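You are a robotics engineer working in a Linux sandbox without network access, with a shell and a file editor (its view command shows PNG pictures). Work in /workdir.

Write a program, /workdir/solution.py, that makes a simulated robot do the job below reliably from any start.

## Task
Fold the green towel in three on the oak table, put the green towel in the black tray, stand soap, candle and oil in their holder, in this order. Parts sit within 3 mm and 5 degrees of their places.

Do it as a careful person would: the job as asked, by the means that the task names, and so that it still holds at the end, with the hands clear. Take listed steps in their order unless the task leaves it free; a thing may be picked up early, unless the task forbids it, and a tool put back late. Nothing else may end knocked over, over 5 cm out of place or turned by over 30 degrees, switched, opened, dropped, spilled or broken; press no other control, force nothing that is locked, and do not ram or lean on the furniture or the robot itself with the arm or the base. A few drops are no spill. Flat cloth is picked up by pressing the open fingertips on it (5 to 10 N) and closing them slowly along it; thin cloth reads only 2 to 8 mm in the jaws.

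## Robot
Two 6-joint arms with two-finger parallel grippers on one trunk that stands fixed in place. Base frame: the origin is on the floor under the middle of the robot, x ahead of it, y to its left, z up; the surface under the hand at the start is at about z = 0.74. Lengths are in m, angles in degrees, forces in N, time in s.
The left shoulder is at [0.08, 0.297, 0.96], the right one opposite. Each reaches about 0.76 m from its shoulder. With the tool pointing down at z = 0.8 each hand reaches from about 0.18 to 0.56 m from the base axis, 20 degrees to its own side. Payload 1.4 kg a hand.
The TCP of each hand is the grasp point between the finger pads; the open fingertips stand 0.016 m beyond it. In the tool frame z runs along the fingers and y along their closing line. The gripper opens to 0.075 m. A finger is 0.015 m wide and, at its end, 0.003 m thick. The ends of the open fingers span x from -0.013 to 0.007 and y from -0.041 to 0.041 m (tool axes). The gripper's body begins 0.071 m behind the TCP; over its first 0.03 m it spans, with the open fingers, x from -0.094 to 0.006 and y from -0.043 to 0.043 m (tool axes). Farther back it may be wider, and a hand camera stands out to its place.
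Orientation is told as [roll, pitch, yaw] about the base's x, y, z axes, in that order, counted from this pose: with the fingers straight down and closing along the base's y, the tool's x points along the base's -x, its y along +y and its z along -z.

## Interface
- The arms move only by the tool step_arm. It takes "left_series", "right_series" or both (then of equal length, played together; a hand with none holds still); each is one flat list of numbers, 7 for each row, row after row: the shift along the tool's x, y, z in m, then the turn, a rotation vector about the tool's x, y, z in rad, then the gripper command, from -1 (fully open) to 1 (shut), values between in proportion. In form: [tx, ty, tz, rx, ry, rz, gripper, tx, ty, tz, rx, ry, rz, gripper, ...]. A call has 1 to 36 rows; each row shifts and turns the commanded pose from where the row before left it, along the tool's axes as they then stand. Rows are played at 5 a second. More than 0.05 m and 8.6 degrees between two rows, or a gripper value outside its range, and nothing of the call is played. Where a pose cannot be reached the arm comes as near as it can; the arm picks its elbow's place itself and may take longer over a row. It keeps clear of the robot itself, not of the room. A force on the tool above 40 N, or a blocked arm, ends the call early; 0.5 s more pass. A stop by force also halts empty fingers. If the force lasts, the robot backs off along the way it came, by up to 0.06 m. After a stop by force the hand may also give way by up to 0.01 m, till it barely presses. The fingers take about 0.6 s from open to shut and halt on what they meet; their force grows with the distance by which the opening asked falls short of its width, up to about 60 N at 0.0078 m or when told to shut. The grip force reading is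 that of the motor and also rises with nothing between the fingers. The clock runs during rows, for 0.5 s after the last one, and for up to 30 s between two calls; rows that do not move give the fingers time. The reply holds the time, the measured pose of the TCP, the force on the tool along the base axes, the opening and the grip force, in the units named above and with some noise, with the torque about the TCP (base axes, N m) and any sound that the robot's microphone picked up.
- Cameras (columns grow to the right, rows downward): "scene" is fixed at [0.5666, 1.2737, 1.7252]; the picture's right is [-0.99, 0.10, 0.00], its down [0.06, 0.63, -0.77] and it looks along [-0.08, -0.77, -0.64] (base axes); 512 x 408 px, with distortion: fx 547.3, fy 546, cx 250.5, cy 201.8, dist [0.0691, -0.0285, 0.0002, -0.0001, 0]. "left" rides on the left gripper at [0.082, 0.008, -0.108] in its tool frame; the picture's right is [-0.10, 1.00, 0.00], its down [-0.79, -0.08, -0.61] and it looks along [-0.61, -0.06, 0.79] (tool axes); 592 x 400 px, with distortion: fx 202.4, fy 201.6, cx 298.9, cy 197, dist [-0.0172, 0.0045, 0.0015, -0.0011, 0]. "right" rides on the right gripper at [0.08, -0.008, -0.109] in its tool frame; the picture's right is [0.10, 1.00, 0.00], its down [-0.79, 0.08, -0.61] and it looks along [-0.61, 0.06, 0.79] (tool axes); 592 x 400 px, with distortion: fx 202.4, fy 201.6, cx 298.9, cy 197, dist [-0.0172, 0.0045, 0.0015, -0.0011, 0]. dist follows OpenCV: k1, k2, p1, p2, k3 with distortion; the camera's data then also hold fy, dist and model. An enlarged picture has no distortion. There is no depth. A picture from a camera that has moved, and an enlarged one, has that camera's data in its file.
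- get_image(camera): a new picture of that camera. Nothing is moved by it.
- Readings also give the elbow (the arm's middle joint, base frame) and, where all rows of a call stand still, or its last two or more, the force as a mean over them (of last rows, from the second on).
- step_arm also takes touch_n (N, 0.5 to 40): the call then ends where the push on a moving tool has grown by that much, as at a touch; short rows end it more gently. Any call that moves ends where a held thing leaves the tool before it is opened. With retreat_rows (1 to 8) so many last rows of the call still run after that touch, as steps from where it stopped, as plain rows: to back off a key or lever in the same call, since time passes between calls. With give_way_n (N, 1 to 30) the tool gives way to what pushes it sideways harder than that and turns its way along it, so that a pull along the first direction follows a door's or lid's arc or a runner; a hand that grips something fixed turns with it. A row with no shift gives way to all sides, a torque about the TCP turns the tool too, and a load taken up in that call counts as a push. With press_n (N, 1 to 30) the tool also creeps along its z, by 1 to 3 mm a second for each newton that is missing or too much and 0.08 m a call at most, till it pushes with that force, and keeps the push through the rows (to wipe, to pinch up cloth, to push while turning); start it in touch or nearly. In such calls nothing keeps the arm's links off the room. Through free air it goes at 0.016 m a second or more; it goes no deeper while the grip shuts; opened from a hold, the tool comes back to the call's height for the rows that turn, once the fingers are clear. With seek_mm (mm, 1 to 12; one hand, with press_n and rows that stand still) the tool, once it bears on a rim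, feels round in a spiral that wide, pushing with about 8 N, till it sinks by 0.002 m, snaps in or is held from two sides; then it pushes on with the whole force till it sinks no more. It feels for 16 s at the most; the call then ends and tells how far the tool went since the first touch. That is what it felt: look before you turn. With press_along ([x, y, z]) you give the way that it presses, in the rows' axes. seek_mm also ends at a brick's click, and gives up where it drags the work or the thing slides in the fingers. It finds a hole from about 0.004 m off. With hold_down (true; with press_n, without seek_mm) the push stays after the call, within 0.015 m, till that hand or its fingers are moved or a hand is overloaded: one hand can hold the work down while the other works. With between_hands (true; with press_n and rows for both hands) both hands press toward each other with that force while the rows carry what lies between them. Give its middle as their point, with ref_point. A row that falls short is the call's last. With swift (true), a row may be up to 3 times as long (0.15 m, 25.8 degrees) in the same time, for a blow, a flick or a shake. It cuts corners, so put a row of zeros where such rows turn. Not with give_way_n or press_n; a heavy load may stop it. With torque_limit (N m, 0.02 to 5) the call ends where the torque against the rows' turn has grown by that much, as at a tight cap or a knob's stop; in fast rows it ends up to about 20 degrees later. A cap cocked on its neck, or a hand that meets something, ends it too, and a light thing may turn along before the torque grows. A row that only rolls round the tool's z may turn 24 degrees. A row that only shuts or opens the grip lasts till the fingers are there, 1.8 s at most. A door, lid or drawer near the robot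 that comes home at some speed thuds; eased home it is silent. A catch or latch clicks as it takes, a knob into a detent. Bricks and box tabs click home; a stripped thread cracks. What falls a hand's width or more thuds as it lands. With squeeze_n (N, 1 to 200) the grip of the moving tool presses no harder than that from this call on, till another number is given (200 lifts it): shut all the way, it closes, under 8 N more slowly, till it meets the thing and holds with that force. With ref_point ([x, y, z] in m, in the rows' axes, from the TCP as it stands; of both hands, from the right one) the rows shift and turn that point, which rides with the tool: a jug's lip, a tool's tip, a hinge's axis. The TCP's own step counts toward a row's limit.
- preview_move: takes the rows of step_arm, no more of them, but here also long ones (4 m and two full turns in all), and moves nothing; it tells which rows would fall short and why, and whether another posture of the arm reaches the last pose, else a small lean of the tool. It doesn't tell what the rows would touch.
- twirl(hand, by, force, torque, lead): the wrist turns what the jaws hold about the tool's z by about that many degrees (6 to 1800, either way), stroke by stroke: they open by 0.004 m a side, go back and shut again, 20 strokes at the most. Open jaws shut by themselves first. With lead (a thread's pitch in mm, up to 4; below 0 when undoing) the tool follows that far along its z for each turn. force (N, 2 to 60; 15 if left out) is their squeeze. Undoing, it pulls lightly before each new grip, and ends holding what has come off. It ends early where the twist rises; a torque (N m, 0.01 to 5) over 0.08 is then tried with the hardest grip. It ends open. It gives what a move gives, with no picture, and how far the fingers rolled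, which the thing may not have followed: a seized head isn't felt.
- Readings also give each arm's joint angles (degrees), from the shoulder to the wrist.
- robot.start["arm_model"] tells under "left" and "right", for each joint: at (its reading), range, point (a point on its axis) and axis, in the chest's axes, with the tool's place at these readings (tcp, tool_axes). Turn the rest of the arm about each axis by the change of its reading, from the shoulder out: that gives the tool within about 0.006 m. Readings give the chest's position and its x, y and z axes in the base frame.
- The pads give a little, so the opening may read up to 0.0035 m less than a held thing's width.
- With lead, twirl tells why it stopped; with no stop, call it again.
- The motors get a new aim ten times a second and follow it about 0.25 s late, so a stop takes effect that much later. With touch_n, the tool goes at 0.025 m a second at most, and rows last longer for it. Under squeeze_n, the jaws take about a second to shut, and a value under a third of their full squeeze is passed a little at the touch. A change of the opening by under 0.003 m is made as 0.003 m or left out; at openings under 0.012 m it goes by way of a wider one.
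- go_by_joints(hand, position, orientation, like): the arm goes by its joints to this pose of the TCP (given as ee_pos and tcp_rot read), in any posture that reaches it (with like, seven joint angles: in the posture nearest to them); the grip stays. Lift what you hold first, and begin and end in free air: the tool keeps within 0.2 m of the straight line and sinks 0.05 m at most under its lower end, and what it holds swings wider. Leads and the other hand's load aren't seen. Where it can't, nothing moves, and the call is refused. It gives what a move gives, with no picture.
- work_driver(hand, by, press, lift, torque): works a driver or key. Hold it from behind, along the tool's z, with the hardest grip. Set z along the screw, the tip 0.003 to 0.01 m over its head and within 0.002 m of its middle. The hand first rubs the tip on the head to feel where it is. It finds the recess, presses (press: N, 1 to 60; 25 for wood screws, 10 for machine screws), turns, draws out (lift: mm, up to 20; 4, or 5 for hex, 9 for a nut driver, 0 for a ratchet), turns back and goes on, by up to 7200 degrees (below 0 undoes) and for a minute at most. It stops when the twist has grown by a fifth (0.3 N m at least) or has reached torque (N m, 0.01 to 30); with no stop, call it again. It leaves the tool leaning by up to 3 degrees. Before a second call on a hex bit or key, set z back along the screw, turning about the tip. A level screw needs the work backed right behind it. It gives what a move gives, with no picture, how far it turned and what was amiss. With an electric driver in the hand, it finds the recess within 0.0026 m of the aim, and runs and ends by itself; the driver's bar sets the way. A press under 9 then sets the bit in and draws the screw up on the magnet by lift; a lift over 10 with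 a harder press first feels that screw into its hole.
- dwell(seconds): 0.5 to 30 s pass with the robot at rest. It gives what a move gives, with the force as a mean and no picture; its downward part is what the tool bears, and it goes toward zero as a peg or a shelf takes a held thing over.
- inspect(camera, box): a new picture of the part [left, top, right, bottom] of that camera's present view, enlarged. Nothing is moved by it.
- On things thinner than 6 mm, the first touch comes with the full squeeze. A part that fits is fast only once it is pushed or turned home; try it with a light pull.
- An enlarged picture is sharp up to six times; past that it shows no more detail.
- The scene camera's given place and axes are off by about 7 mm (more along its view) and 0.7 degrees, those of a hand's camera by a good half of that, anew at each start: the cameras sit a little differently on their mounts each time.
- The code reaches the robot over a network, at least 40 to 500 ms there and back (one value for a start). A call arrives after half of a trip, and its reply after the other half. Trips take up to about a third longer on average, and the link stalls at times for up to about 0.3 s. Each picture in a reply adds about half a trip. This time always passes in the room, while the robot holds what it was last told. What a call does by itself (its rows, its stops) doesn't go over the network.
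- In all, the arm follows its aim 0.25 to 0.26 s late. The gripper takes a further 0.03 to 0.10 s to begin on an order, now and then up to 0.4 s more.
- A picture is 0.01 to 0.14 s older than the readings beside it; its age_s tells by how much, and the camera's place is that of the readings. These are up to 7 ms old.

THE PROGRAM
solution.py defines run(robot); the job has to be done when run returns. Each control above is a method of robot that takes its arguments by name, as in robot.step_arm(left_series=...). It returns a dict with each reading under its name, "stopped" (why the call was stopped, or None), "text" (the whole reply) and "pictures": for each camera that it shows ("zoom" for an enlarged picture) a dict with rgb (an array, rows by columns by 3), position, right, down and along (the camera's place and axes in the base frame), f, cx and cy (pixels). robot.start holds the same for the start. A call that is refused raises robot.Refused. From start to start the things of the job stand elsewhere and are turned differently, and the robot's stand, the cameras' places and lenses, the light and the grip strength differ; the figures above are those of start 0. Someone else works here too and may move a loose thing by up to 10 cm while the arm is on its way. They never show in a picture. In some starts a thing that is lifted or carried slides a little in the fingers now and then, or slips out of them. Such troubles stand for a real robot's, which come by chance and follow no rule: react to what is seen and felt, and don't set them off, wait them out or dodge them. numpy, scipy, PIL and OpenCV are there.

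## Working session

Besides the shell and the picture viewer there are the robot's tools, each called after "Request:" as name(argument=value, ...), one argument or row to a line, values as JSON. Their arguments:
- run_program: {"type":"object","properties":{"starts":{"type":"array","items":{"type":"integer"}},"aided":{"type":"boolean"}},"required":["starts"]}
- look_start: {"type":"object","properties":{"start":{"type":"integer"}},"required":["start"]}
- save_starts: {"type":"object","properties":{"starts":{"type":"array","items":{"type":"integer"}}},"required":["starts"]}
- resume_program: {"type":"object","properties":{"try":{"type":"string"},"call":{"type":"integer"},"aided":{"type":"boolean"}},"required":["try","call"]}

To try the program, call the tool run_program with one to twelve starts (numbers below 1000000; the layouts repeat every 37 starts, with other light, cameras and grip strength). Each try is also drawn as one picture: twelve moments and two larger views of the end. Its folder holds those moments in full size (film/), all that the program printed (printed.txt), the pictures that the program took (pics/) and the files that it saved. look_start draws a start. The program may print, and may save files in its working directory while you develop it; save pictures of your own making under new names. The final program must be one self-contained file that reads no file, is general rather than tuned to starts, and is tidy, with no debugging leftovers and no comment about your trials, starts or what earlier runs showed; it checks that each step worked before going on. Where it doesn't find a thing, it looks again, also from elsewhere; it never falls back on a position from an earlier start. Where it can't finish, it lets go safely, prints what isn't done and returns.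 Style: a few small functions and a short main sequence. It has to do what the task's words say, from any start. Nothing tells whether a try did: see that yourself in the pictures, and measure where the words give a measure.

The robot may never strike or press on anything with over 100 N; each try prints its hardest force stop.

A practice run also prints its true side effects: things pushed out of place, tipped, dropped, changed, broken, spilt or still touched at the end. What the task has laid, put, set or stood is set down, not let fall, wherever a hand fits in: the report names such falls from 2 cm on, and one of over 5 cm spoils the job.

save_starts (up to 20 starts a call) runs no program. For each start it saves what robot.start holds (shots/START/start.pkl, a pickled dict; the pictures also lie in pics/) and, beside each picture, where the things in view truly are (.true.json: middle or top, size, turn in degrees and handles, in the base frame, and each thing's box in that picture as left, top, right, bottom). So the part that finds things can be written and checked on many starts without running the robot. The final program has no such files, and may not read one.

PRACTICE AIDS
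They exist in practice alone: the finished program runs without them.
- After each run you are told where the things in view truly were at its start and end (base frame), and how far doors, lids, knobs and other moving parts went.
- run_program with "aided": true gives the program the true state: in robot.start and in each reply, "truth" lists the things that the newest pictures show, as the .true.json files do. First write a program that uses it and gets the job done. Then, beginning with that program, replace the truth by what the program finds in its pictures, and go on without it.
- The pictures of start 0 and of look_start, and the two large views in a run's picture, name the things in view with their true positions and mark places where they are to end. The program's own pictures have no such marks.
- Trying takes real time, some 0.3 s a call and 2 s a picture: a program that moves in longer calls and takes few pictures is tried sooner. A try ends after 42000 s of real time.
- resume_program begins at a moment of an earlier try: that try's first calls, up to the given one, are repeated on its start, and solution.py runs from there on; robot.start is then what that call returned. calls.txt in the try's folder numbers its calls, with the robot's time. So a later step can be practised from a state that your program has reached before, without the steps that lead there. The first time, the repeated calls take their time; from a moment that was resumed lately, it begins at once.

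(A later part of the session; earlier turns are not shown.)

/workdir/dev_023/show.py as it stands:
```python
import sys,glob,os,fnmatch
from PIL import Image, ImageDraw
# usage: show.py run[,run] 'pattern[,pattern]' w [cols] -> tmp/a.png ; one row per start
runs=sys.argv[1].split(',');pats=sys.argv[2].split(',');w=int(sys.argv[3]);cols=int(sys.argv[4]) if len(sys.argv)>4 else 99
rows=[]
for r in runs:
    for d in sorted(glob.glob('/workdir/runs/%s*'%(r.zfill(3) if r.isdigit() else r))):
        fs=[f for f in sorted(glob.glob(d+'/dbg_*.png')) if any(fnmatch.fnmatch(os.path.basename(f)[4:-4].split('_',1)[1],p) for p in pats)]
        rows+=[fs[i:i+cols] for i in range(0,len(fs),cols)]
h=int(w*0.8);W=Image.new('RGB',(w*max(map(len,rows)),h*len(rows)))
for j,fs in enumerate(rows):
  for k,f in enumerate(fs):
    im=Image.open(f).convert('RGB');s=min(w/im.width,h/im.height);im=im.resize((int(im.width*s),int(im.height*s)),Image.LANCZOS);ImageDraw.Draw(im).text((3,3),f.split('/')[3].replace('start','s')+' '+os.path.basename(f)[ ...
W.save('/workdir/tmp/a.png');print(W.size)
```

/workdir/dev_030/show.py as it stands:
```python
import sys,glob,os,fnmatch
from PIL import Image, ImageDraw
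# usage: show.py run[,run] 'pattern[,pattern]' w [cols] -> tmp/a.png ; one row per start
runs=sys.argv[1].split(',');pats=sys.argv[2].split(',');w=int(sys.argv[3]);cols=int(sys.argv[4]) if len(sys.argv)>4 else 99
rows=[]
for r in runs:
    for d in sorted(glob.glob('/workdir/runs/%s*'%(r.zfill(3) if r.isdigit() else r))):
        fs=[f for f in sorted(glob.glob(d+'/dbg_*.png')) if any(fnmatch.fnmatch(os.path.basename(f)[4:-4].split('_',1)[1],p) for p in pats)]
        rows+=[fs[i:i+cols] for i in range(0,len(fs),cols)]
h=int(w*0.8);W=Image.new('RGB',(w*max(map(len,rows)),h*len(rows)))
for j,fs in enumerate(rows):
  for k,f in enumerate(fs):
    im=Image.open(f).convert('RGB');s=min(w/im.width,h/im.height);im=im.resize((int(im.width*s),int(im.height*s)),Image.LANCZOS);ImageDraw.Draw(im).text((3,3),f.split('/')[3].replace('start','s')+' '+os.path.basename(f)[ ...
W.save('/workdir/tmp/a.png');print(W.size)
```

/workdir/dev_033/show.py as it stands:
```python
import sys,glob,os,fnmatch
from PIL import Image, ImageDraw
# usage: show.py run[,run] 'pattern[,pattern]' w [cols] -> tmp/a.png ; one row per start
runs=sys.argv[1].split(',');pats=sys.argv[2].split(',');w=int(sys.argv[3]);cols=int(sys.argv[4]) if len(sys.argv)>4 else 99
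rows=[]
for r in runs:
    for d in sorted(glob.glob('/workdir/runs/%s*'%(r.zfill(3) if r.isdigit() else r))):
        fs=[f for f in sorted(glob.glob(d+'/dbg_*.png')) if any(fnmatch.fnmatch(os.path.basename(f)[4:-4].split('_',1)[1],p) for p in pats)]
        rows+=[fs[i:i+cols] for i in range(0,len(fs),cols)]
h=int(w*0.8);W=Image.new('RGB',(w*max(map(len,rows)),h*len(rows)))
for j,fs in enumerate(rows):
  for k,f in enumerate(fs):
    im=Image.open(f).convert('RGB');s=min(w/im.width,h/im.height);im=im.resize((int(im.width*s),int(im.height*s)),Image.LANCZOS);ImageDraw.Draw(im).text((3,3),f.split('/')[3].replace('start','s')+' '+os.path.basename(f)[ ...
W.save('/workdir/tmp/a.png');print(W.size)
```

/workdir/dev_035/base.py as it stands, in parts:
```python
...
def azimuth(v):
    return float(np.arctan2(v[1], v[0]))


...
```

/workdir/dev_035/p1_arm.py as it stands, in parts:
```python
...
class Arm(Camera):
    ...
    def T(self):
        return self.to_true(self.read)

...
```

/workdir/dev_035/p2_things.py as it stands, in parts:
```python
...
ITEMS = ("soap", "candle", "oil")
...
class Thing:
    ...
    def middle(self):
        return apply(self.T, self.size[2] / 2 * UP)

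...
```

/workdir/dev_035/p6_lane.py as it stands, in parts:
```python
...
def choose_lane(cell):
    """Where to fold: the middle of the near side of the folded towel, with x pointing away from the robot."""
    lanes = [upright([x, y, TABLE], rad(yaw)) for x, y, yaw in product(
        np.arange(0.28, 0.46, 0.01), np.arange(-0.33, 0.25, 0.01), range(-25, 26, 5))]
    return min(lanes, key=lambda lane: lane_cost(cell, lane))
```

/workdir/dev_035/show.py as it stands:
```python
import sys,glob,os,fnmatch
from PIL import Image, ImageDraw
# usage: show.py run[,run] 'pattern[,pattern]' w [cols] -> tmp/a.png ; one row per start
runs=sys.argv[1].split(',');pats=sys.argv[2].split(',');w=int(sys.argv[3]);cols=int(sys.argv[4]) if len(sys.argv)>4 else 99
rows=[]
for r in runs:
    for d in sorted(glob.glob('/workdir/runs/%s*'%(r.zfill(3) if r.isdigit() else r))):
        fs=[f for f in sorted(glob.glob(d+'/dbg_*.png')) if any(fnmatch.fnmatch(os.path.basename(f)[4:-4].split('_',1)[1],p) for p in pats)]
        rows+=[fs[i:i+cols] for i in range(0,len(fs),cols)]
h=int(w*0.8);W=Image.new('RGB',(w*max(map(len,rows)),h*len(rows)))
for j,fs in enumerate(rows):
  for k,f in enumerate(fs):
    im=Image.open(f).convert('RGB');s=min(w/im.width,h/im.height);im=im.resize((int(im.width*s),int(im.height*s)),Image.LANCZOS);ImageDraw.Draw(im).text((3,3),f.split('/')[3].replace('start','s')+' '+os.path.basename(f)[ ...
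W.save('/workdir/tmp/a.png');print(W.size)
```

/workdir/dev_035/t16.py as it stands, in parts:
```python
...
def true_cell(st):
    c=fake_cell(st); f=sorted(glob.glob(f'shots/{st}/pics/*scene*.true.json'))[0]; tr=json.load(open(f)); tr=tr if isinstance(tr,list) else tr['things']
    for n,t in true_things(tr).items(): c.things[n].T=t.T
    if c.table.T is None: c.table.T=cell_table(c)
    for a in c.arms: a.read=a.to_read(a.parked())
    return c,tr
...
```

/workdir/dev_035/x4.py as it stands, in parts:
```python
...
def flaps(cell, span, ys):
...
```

```bash
cd /workdir; python dev/show.py 035 'far' 230 6; cat dev/t25.py
```

```text
(230, 2024)
__name__='x'
exec(open('/workdir/dev/t16.py').read())
W={}
def note(k,v): W[k]=min(W.get(k,(9e9,))[0:2],(round(float(v),3),TAG[0]))
TAG=['']
def log(*a): pass
corners=show_plan=save_state=handshot=shot=in_lane=log
_wr=Arm.within_range
def wr(s,T):
    U=_wr(s,T); note('clip',-norm((U-T)[:3,3])); note('clipdeg',-np.degrees(norm(turn_between(U,T)))); return U
Arm.within_range=wr
def play(rows,**o):
    for i in range(len(next(iter(rows.values())))):
        for a in rows: a.read,a.opening=rows[a][i]
        P={a:a.T for a in C.arms}; note('gap',gap_between(P))
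        for a in rows:
            h=a.balls(P[a])[10:]; note('body',(np.linalg.norm(np.maximum(np.abs(h[:,:3])-BODY,0),axis=1)-h[:,3]).min())
            note('low',lowest_point(P[a])-TABLE+0.02);note('obst',clearance(P[a],0.0,OB))
def holds_cloth(a): return True
def grips(c): return ''
def pinch(poses,o,f=0):
    move({a:[T,shifted(T,0.02*UP)] for a,T in poses.items()}); return True
Arm.look=lambda s:None
def press(*a): pass
def stretch(c,most):
    sp=min(most,0.44 if most>0.3 else 0.25); w=c.left.tip-c.right.tip
    if sp>norm(w): move({a:[shifted(a.T,a.side*(sp-norm(w))/2*unit(w))] for a in c.arms})
    return max(sp,norm(w))
for st in map(int,sys.argv[1:]) if sys.argv[1:] else range(37):
    C,tr=true_cell(st); c=C; c.lane=lane=choose_lane(c); W.clear(); L,R=c.arms; out=[]; ax=lane[:3,:3]
    n=0
    for k in ITEMS:
        if in_the_way(c,lane,c.things[k].middle): c.things[k].T=upright([0.4,0.8,TABLE],0); n+=1
    OB=c.obstacles()
    def T(t): TAG[0]=t
    try:
        for a in c.arms: a.read=a.to_read(a.parked())
        goal=apply(lane,[0.06,np.clip(0.06-lane[1,3],-0.04,0.09),0]); mid=at(tr['green towel']['centre'],TABLE) if isinstance(tr,dict) else at([t for t in tr if t['name']=='green towel'][0]['centre'],TABLE)
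        T('slide'); slide(c,mid,goal); park(*c.arms); out.append('d%d'%(100*norm(mid-goal)))
        def take(arm,p,az,tw,lee):
            P=tip_pose(c,arm,Tip(at(p,0.744),heading(rad(az)),0,0),rad(tw),lee)
            if P is None: raise Failed('pose')
            travel({arm:P}); out.append('t%d'%np.degrees(np.arccos(-P[2,2]))); return yaw_of(P)-rad(az)
        T('c2'); twist=take(R,goal+[0.1,-0.11,0],120,0,90); away=upright(goal+[-0.1,0.08,0],rad(-65))
        T('draw'); carry({R:[R.tip+0.06*UP,*apply(away,DRAW_OUT)]},{R:azimuth(-away[:3,0])+twist}); T('look'); look_down(L,apply(away,[0.1,0.04,0]),0.25)
        T('c1'); tw=take(L,goal+[0.03,-0.01,0],[-135,-115][st%2],-45,15); T('flap'); place=lay_flap(c,(tw-rad(45),twist)); let_go(R); T('look2'); look_down(R,place[:3,3],0.22)
        T('c0'); take(R,apply(place,[[-0.03,0.05,0],[0.02,-0.03,0]][st%2]),[-35,-10][st%2],45,30); T('line'); holds=line_up(c); out.append('y%d'%np.degrees(yaw_of(holds[L])))
        T('back'); lay_down(c,holds,UP_CLOSE,HELD_EDGE_OPEN); T('standby'); stand_by(c,c.arms,0.02)
        T('near2'); holds=peg(c,apply(lane,[[0,0.08,0.004],[0,-0.08,0.004]])); T('back2'); lay_down(c,holds,UP_CLOSE,HELD_EDGE_OPEN); stand_by(c,c.arms,0.02)
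        T('near'); holds=peg(c,apply(lane,[[-0.01,0.123,0.004],[-0.01,-0.123,0.004]])); T('forth'); lay_down(c,holds,UP_FAR,FREE_EDGE_OPEN); T('standby'); stand_by(c,c.arms,0.16)
        T('third'); holds=peg(c,apply(lane,[[0.125,0.123,0.004],[0.125,-0.123,0.004]]))
        T('fold'); lead(holds,lane,UP_DOUBLED); lead(holds,lane,FIRST_LAYER); lead(holds,lane,UPPER_LAYERS); T('stroke')
        move({a:[U,shifted(U,0.05*UP)] for a,H in holds.items() for U in [lane@pose([PANEL+0.033,0,0.024],turn([0,-0.25,0]))@H]}); stand_by(c,c.arms,0.08)
        T('lift'); H=lift_folded(c,lane@upright([0.085,0,0],np.pi/2)); T('tray'); lay_in_tray(c,H)
    except Failed as e: out.append('FAIL %s %s'%(TAG[0],e))
    print(st,lane[:2,3].round(2),round(np.degrees(azimuth(ax[:,0]))),'n%d'%n,*out,*['%s %s %s'%(k,*v) for k,v in W.items() if v[0]<{'gap':0.006,'clip':-0.004,'clipdeg':-4,'body':-0.005,'obst':0.01,'low':0.015}[k]])
```

View /workdir/tmp/a.png

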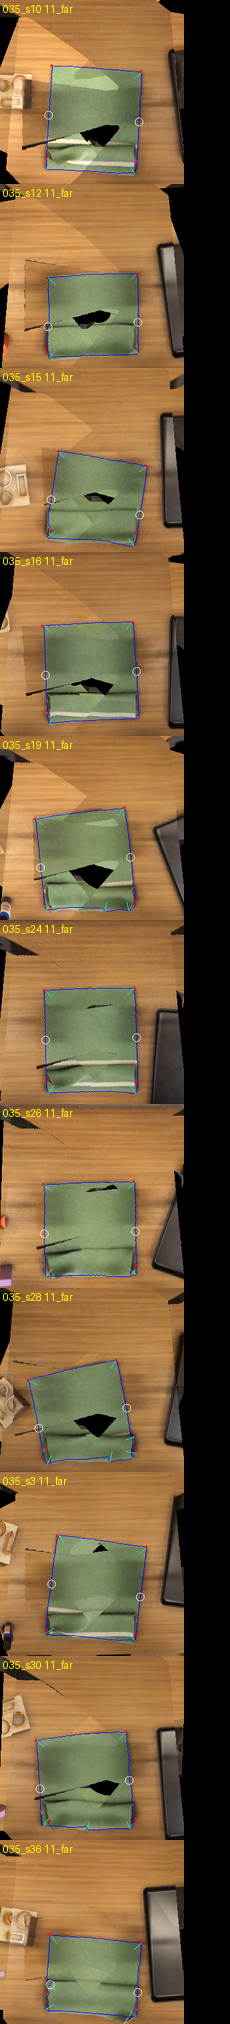

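```bash
cd /workdir; cat dev/show.py; python - <<'E'
import cv2,glob,numpy as np
ims=[cv2.imread(glob.glob('runs/035_start%d/dbg_*_end.png'%s)[0]) for s in (16,19,26)]
im2=[cv2.resize(cv2.imread(glob.glob('runs/035_start%d/dbg_*_side.png'%s)[0]),(390,300)) for s in (16,19,26)]
cv2.imwrite('tmp/a.png',np.vstack([np.hstack(ims),np.hstack(im2)]))
E
ls runs/035_start16/pics | tail -22 | tr '\n' ' '
```

```text
import sys,glob,os,fnmatch
from PIL import Image, ImageDraw
# usage: show.py run[,run] 'pattern[,pattern]' w [cols] -> tmp/a.png ; one row per start
runs=sys.argv[1].split(',');pats=sys.argv[2].split(',');w=int(sys.argv[3]);cols=int(sys.argv[4]) if len(sys.argv)>4 else 99
rows=[]
for r in runs:
    for d in sorted(glob.glob('/workdir/runs/%s*'%(r.zfill(3) if r.isdigit() else r))):
        fs=[f for f in sorted(glob.glob(d+'/dbg_*.png')) if any(fnmatch.fnmatch(os.path.basename(f)[4:-4].split('_',1)[1],p) for p in pats)]
        rows+=[fs[i:i+cols] for i in range(0,len(fs),cols)]
h=int(w*0.8);W=Image.new('RGB',(w*max(map(len,rows)),h*len(rows)))
for j,fs in enumerate(rows):
  for k,f in enumerate(fs):
    im=Image.open(f).convert('RGB');s=min(w/im.width,h/im.height);im=im.resize((int(im.width*s),int(im.height*s)),Image.LANCZOS);ImageDraw.Draw(im).text((3,3),f.split('/')[3].replace('start','s')+' '+os.path.basename(f)[4:-4],fill=(255,255,0));W.paste(im,(w*k,h*j))
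W.save('/workdir/tmp/a.png');print(W.size)
145_right.json 145_right.png 146_scene.json 146_scene.png 147_zoom.json 147_zoom.png 154_right.json 154_right.png 157_scene.json 157_scene.png 158_zoom.json 158_zoom.png 164_right.json 164_right.png 165_scene.json 165_scene.png 166_zoom.json 166_zoom.png 167_scene.json 167_scene.png 168_zoom.json 168_zoom.png 
```

View /workdir/tmp/a.png

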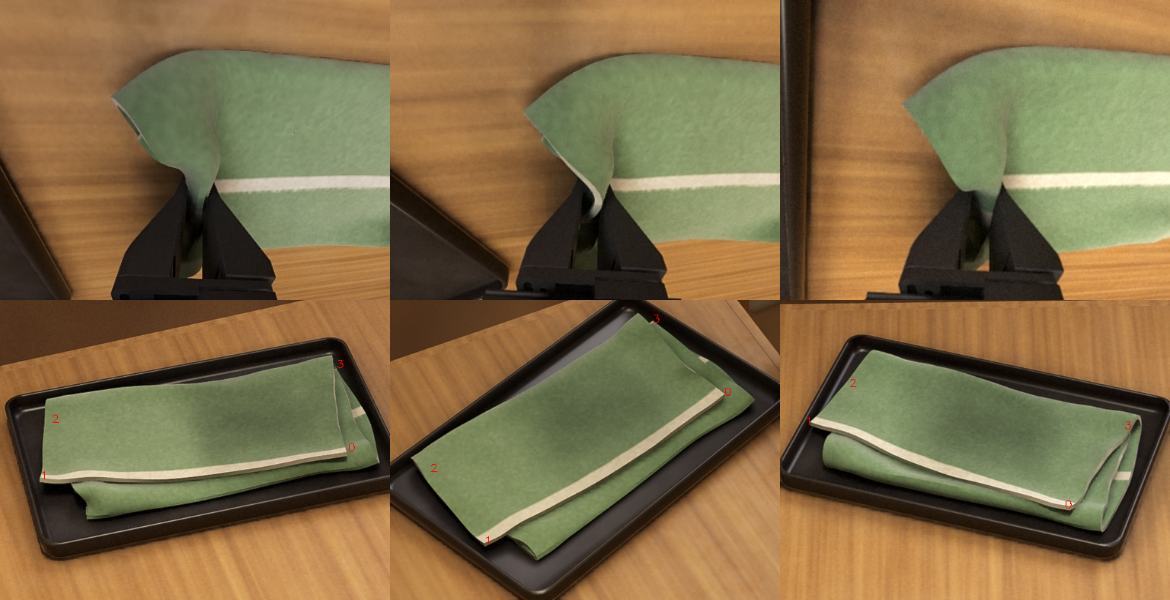

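```bash
cd /workdir; ls runs/035_start29/film | tail -3; python - <<'E'
import cv2,glob,numpy as np
f=sorted(glob.glob('runs/035_start29/film/*'))
a=cv2.imread('runs/035_start29/film.png'); print(a.shape)
b=cv2.imread(glob.glob('runs/035_start29/dbg_*flaps.png')[0])
a=a[int(a.shape[0]*0.55):]; a=cv2.resize(a,(900,int(900*a.shape[0]/a.shape[1])))
b=cv2.resize(b,(a.shape[0],a.shape[0]))
cv2.imwrite('tmp/a.png',np.hstack([a,b]))
E
```

```text
09_84s.png
10_96s.png
11_98s.png
(1000, 1280, 3)
```

View /workdir/tmp/a.png

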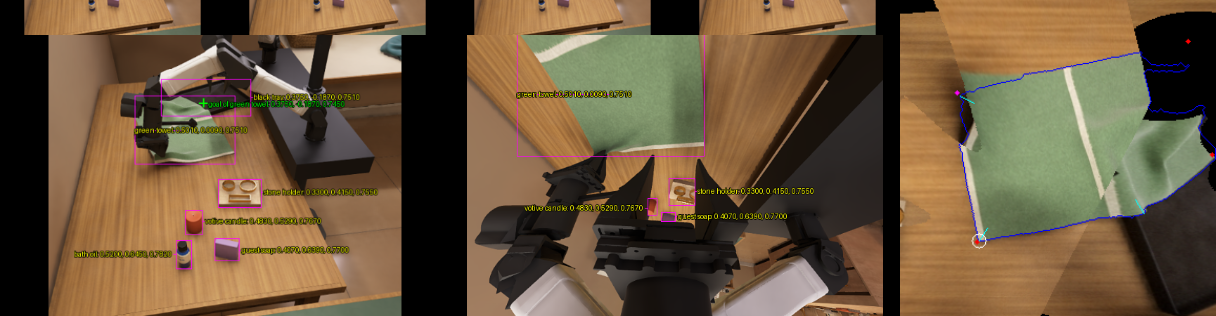

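```bash
cd /workdir; python dev/t25.py 2>&1 | cut -c1-170; tail -3 runs/035_start29/calls.txt | cut -c1-300
```

```text
0 [0.34 0.03] 0 n1 d13 t0 t0 t4 y90 gap 0.004 line
1 [ 0.33 -0.04] 0 n1 d19 t0 t0 t0 y80
2 [ 0.33 -0.06] 0 n2 d29 t0 t0 t0 y80
3 [ 0.34 -0.1 ] 0 n0 d9 t0 t0 t15 y-90
4 [ 0.3  -0.17] 0 n1 d17 t0 t0 t11 y-90
5 [ 0.3  -0.26] 0 n2 d22 t0 FAIL c1 pose
6 [ 0.36 -0.05] 0 n1 d21 t0 t0 t0 y80
7 [ 0.33 -0.04] 0 n2 d18 t0 t0 t0 y80
8 [ 0.37 -0.09] 0 n1 d13 t0 t11 t0 y80 body -0.042 tray
9 [ 0.37 -0.04] 0 n1 d20 t7 t4 t0 y80
10 [ 0.32 -0.14] 0 n0 d6 t0 t0 t11 y-90
11 [ 0.33 -0.07] 0 n2 d16 t0 t0 t0 y80
12 [ 0.33 -0.05] 0 n0 d15 t0 t0 t0 y80
13 [ 0.33 -0.05] 0 n2 d15 t0 t0 t0 y80
14 [ 0.31 -0.22] 0 n3 d34 t0 t27 t0 y60 obst 0.009 back
15 [ 0.34 -0.03] 0 n0 d9 t0 t0 t0 y80
16 [ 0.33 -0.05] 0 n0 d5 t0 t0 t0 y80
17 [ 0.34 -0.03] 0 n2 d27 t0 t0 t0 y80
18 [ 0.3  -0.27] 0 n1 d17 t0 FAIL c1 pose
19 [ 0.33 -0.01] 0 n0 d15 t0 t0 t0 y80
20 [ 0.36 -0.04] -10 n1 d11 t4 t4 t0 y89 FAIL lift the folded towel is out of reach
21 [0.34 0.1 ] 0 n1 d16 t0 t0 t7 y90
22 [ 0.34 -0.05] 0 n3 d33 t0 t0 t0 y80
23 [ 0.3  -0.27] 0 n3 d22 t0 FAIL c1 pose
24 [ 0.33 -0.03] 0 n0 d7 t0 t0 t0 y80
25 [ 0.33 -0.18] 0 n1 d21 t0 t32 t0 y70
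26 [ 0.33 -0.03] 0 n0 d11 t0 t0 t0 y80
27 [ 0.32 -0.14] 0 n1 d21 t0 t0 t15 y-90
28 [ 0.33 -0.06] 0 n0 d16 t0 t0 t0 y80
29 [0.32 0.16] 0 n0 d7 t0 t0 t15 y90
30 [ 0.32 -0.12] 0 n0 d11 t0 t7 t0 y70
31 [0.33 0.01] 0 n2 d5 t0 t0 t0 y90
32 [ 0.34 -0.03] 0 n1 d8 t0 t0 t0 y80
33 [ 0.34 -0.09] 0 n1 d24 t0 t0 t19 y-90
34 [ 0.33 -0.22] 0 n2 d14 t0 t32 t0 y60
35 [ 0.33 -0.07] 0 n1 d19 t0 t0 t0 y80
36 [ 0.33 -0.05] 0 n0 d15 t0 t0 t0 y80
51 96.1 s get_image
52 96.3 s inspect
53 98.4 s step_arm
```

```bash
cd /workdir; cat > dev/t26.py <<'E'
__name__='x'
exec(open('/workdir/dev/t16.py').read())
for st in (5,18,23,14,34,25,4,20,8,32):
    C,tr=true_cell(st); l=choose_lane(C)
    t=tr['green towel'] if isinstance(tr,dict) else [t for t in tr if t['name']=='green towel'][0]
    print(st,'lane',l[:2,3].round(2),*['%s %s %d'%(k,C.things[k].middle[:2].round(2),np.degrees(azimuth(C.things[k].T[:3,0]))) for k in ('table','tray','holder')],*[C.things[k].middle[:2].round(2) for k in ITEMS],'towel',np.round(t['centre'][:2],2))
E
python dev/t26.py; grep -h '^END \[' runs/035_*/log.txt
```

```text
5 lane [ 0.3  -0.26] table [ 0.48 -0.33] 180 tray [ 0.36 -0.76] 7 holder [ 0.62 -0.02] 7 [0.26 0.16] [0.42 0.03] [0.25 0.03] towel [ 0.4 -0.4]
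18 lane [ 0.3  -0.27] table [ 0.54 -0.33] 180 tray [ 0.48 -0.64] -17 holder [ 0.59 -0.02] 128 [0.36 0.14] [ 0.32 -0.03] [0.37 0.05] towel [ 0.4  -0.35]
23 lane [ 0.3  -0.27] table [ 0.48 -0.33] 180 tray [ 0.42 -0.67] -16 holder [ 0.51 -0.05] -3 [0.32 0.04] [ 0.26 -0.18] [ 0.33 -0.05] towel [ 0.46 -0.38]
14 lane [ 0.31 -0.22] table [ 0.54 -0.38] 180 tray [ 0.49 -0.76] -11 holder [0.4  0.05] 89 [ 0.36 -0.16] [ 0.47 -0.17] [ 0.22 -0.05] towel [ 0.45 -0.46]
34 lane [ 0.33 -0.22] table [ 0.58 -0.28] 180 tray [ 0.55 -0.62] 12 holder [0.51 0.02] 0 [0.35 0.04] [0.41 0.15] [ 0.4  -0.03] towel [ 0.5  -0.23]
25 lane [ 0.33 -0.18] table [ 0.58 -0.23] 180 tray [ 0.46 -0.55] -16 holder [0.65 0.08] -125 [0.32 0.17] [0.46 0.07] [0.46 0.28] towel [ 0.56 -0.23]
4 lane [ 0.3  -0.17] table [ 0.48 -0.23] 180 tray [ 0.39 -0.51] 14 holder [0.61 0.08] 145 [0.4 0.3] [0.36 0.04] [0.23 0.2 ] towel [ 0.45 -0.23]
20 lane [ 0.36 -0.04] table [ 0.58 -0.03] 180 tray [ 0.48 -0.35] -13 holder [0.59 0.18] 109 [0.28 0.41] [0.36 0.15] [0.45 0.23] towel [ 0.54 -0.01]
8 lane [ 0.37 -0.09] table [ 0.53 -0.15] 135 tray [ 0.21 -0.35] -26 holder [0.77 0.25] 135 [0.64 0.25] [0.51 0.11] [0.45 0.19] towel [ 0.51 -0.1 ]
32 lane [ 0.34 -0.03] table [ 0.58 -0.03] 180 tray [ 0.52 -0.4 ] -19 holder [0.74 0.38] -46 [0.54 0.19] [0.34 0.38] [0.35 0.3 ] towel [0.47 0.02]
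END [ 0.43 -0.04] -116 0.24 [-2 -2  1]
END [0.44 0.05] -104 0.26 [ 5 -3  1]
END [0.48 0.04] -129 0.32 [-2 -2 -2]
END [ 0.46 -0.07] -126 0.32 [-1 -6 -5]
END [0.45 0.06] -119 0.3 [-3 -1  0]
END [0.47 0.07] -124 0.31 [-2 -1  0]
END [0.43 0.06] -113 0.28 [-4 -3  0]
END [0.46 0.03] -127 0.29 [-2 -3  1]
END [0.43 0.15] -122 0.3 [-4  0 -2]
END [0.37 0.04] -106 0.3 [ -3  -7 -12]
END [0.45 0.  ] -116 0.3 [ 0 -1  1]
END [0.47 0.04] -122 0.31 [-5 -1  1]
```

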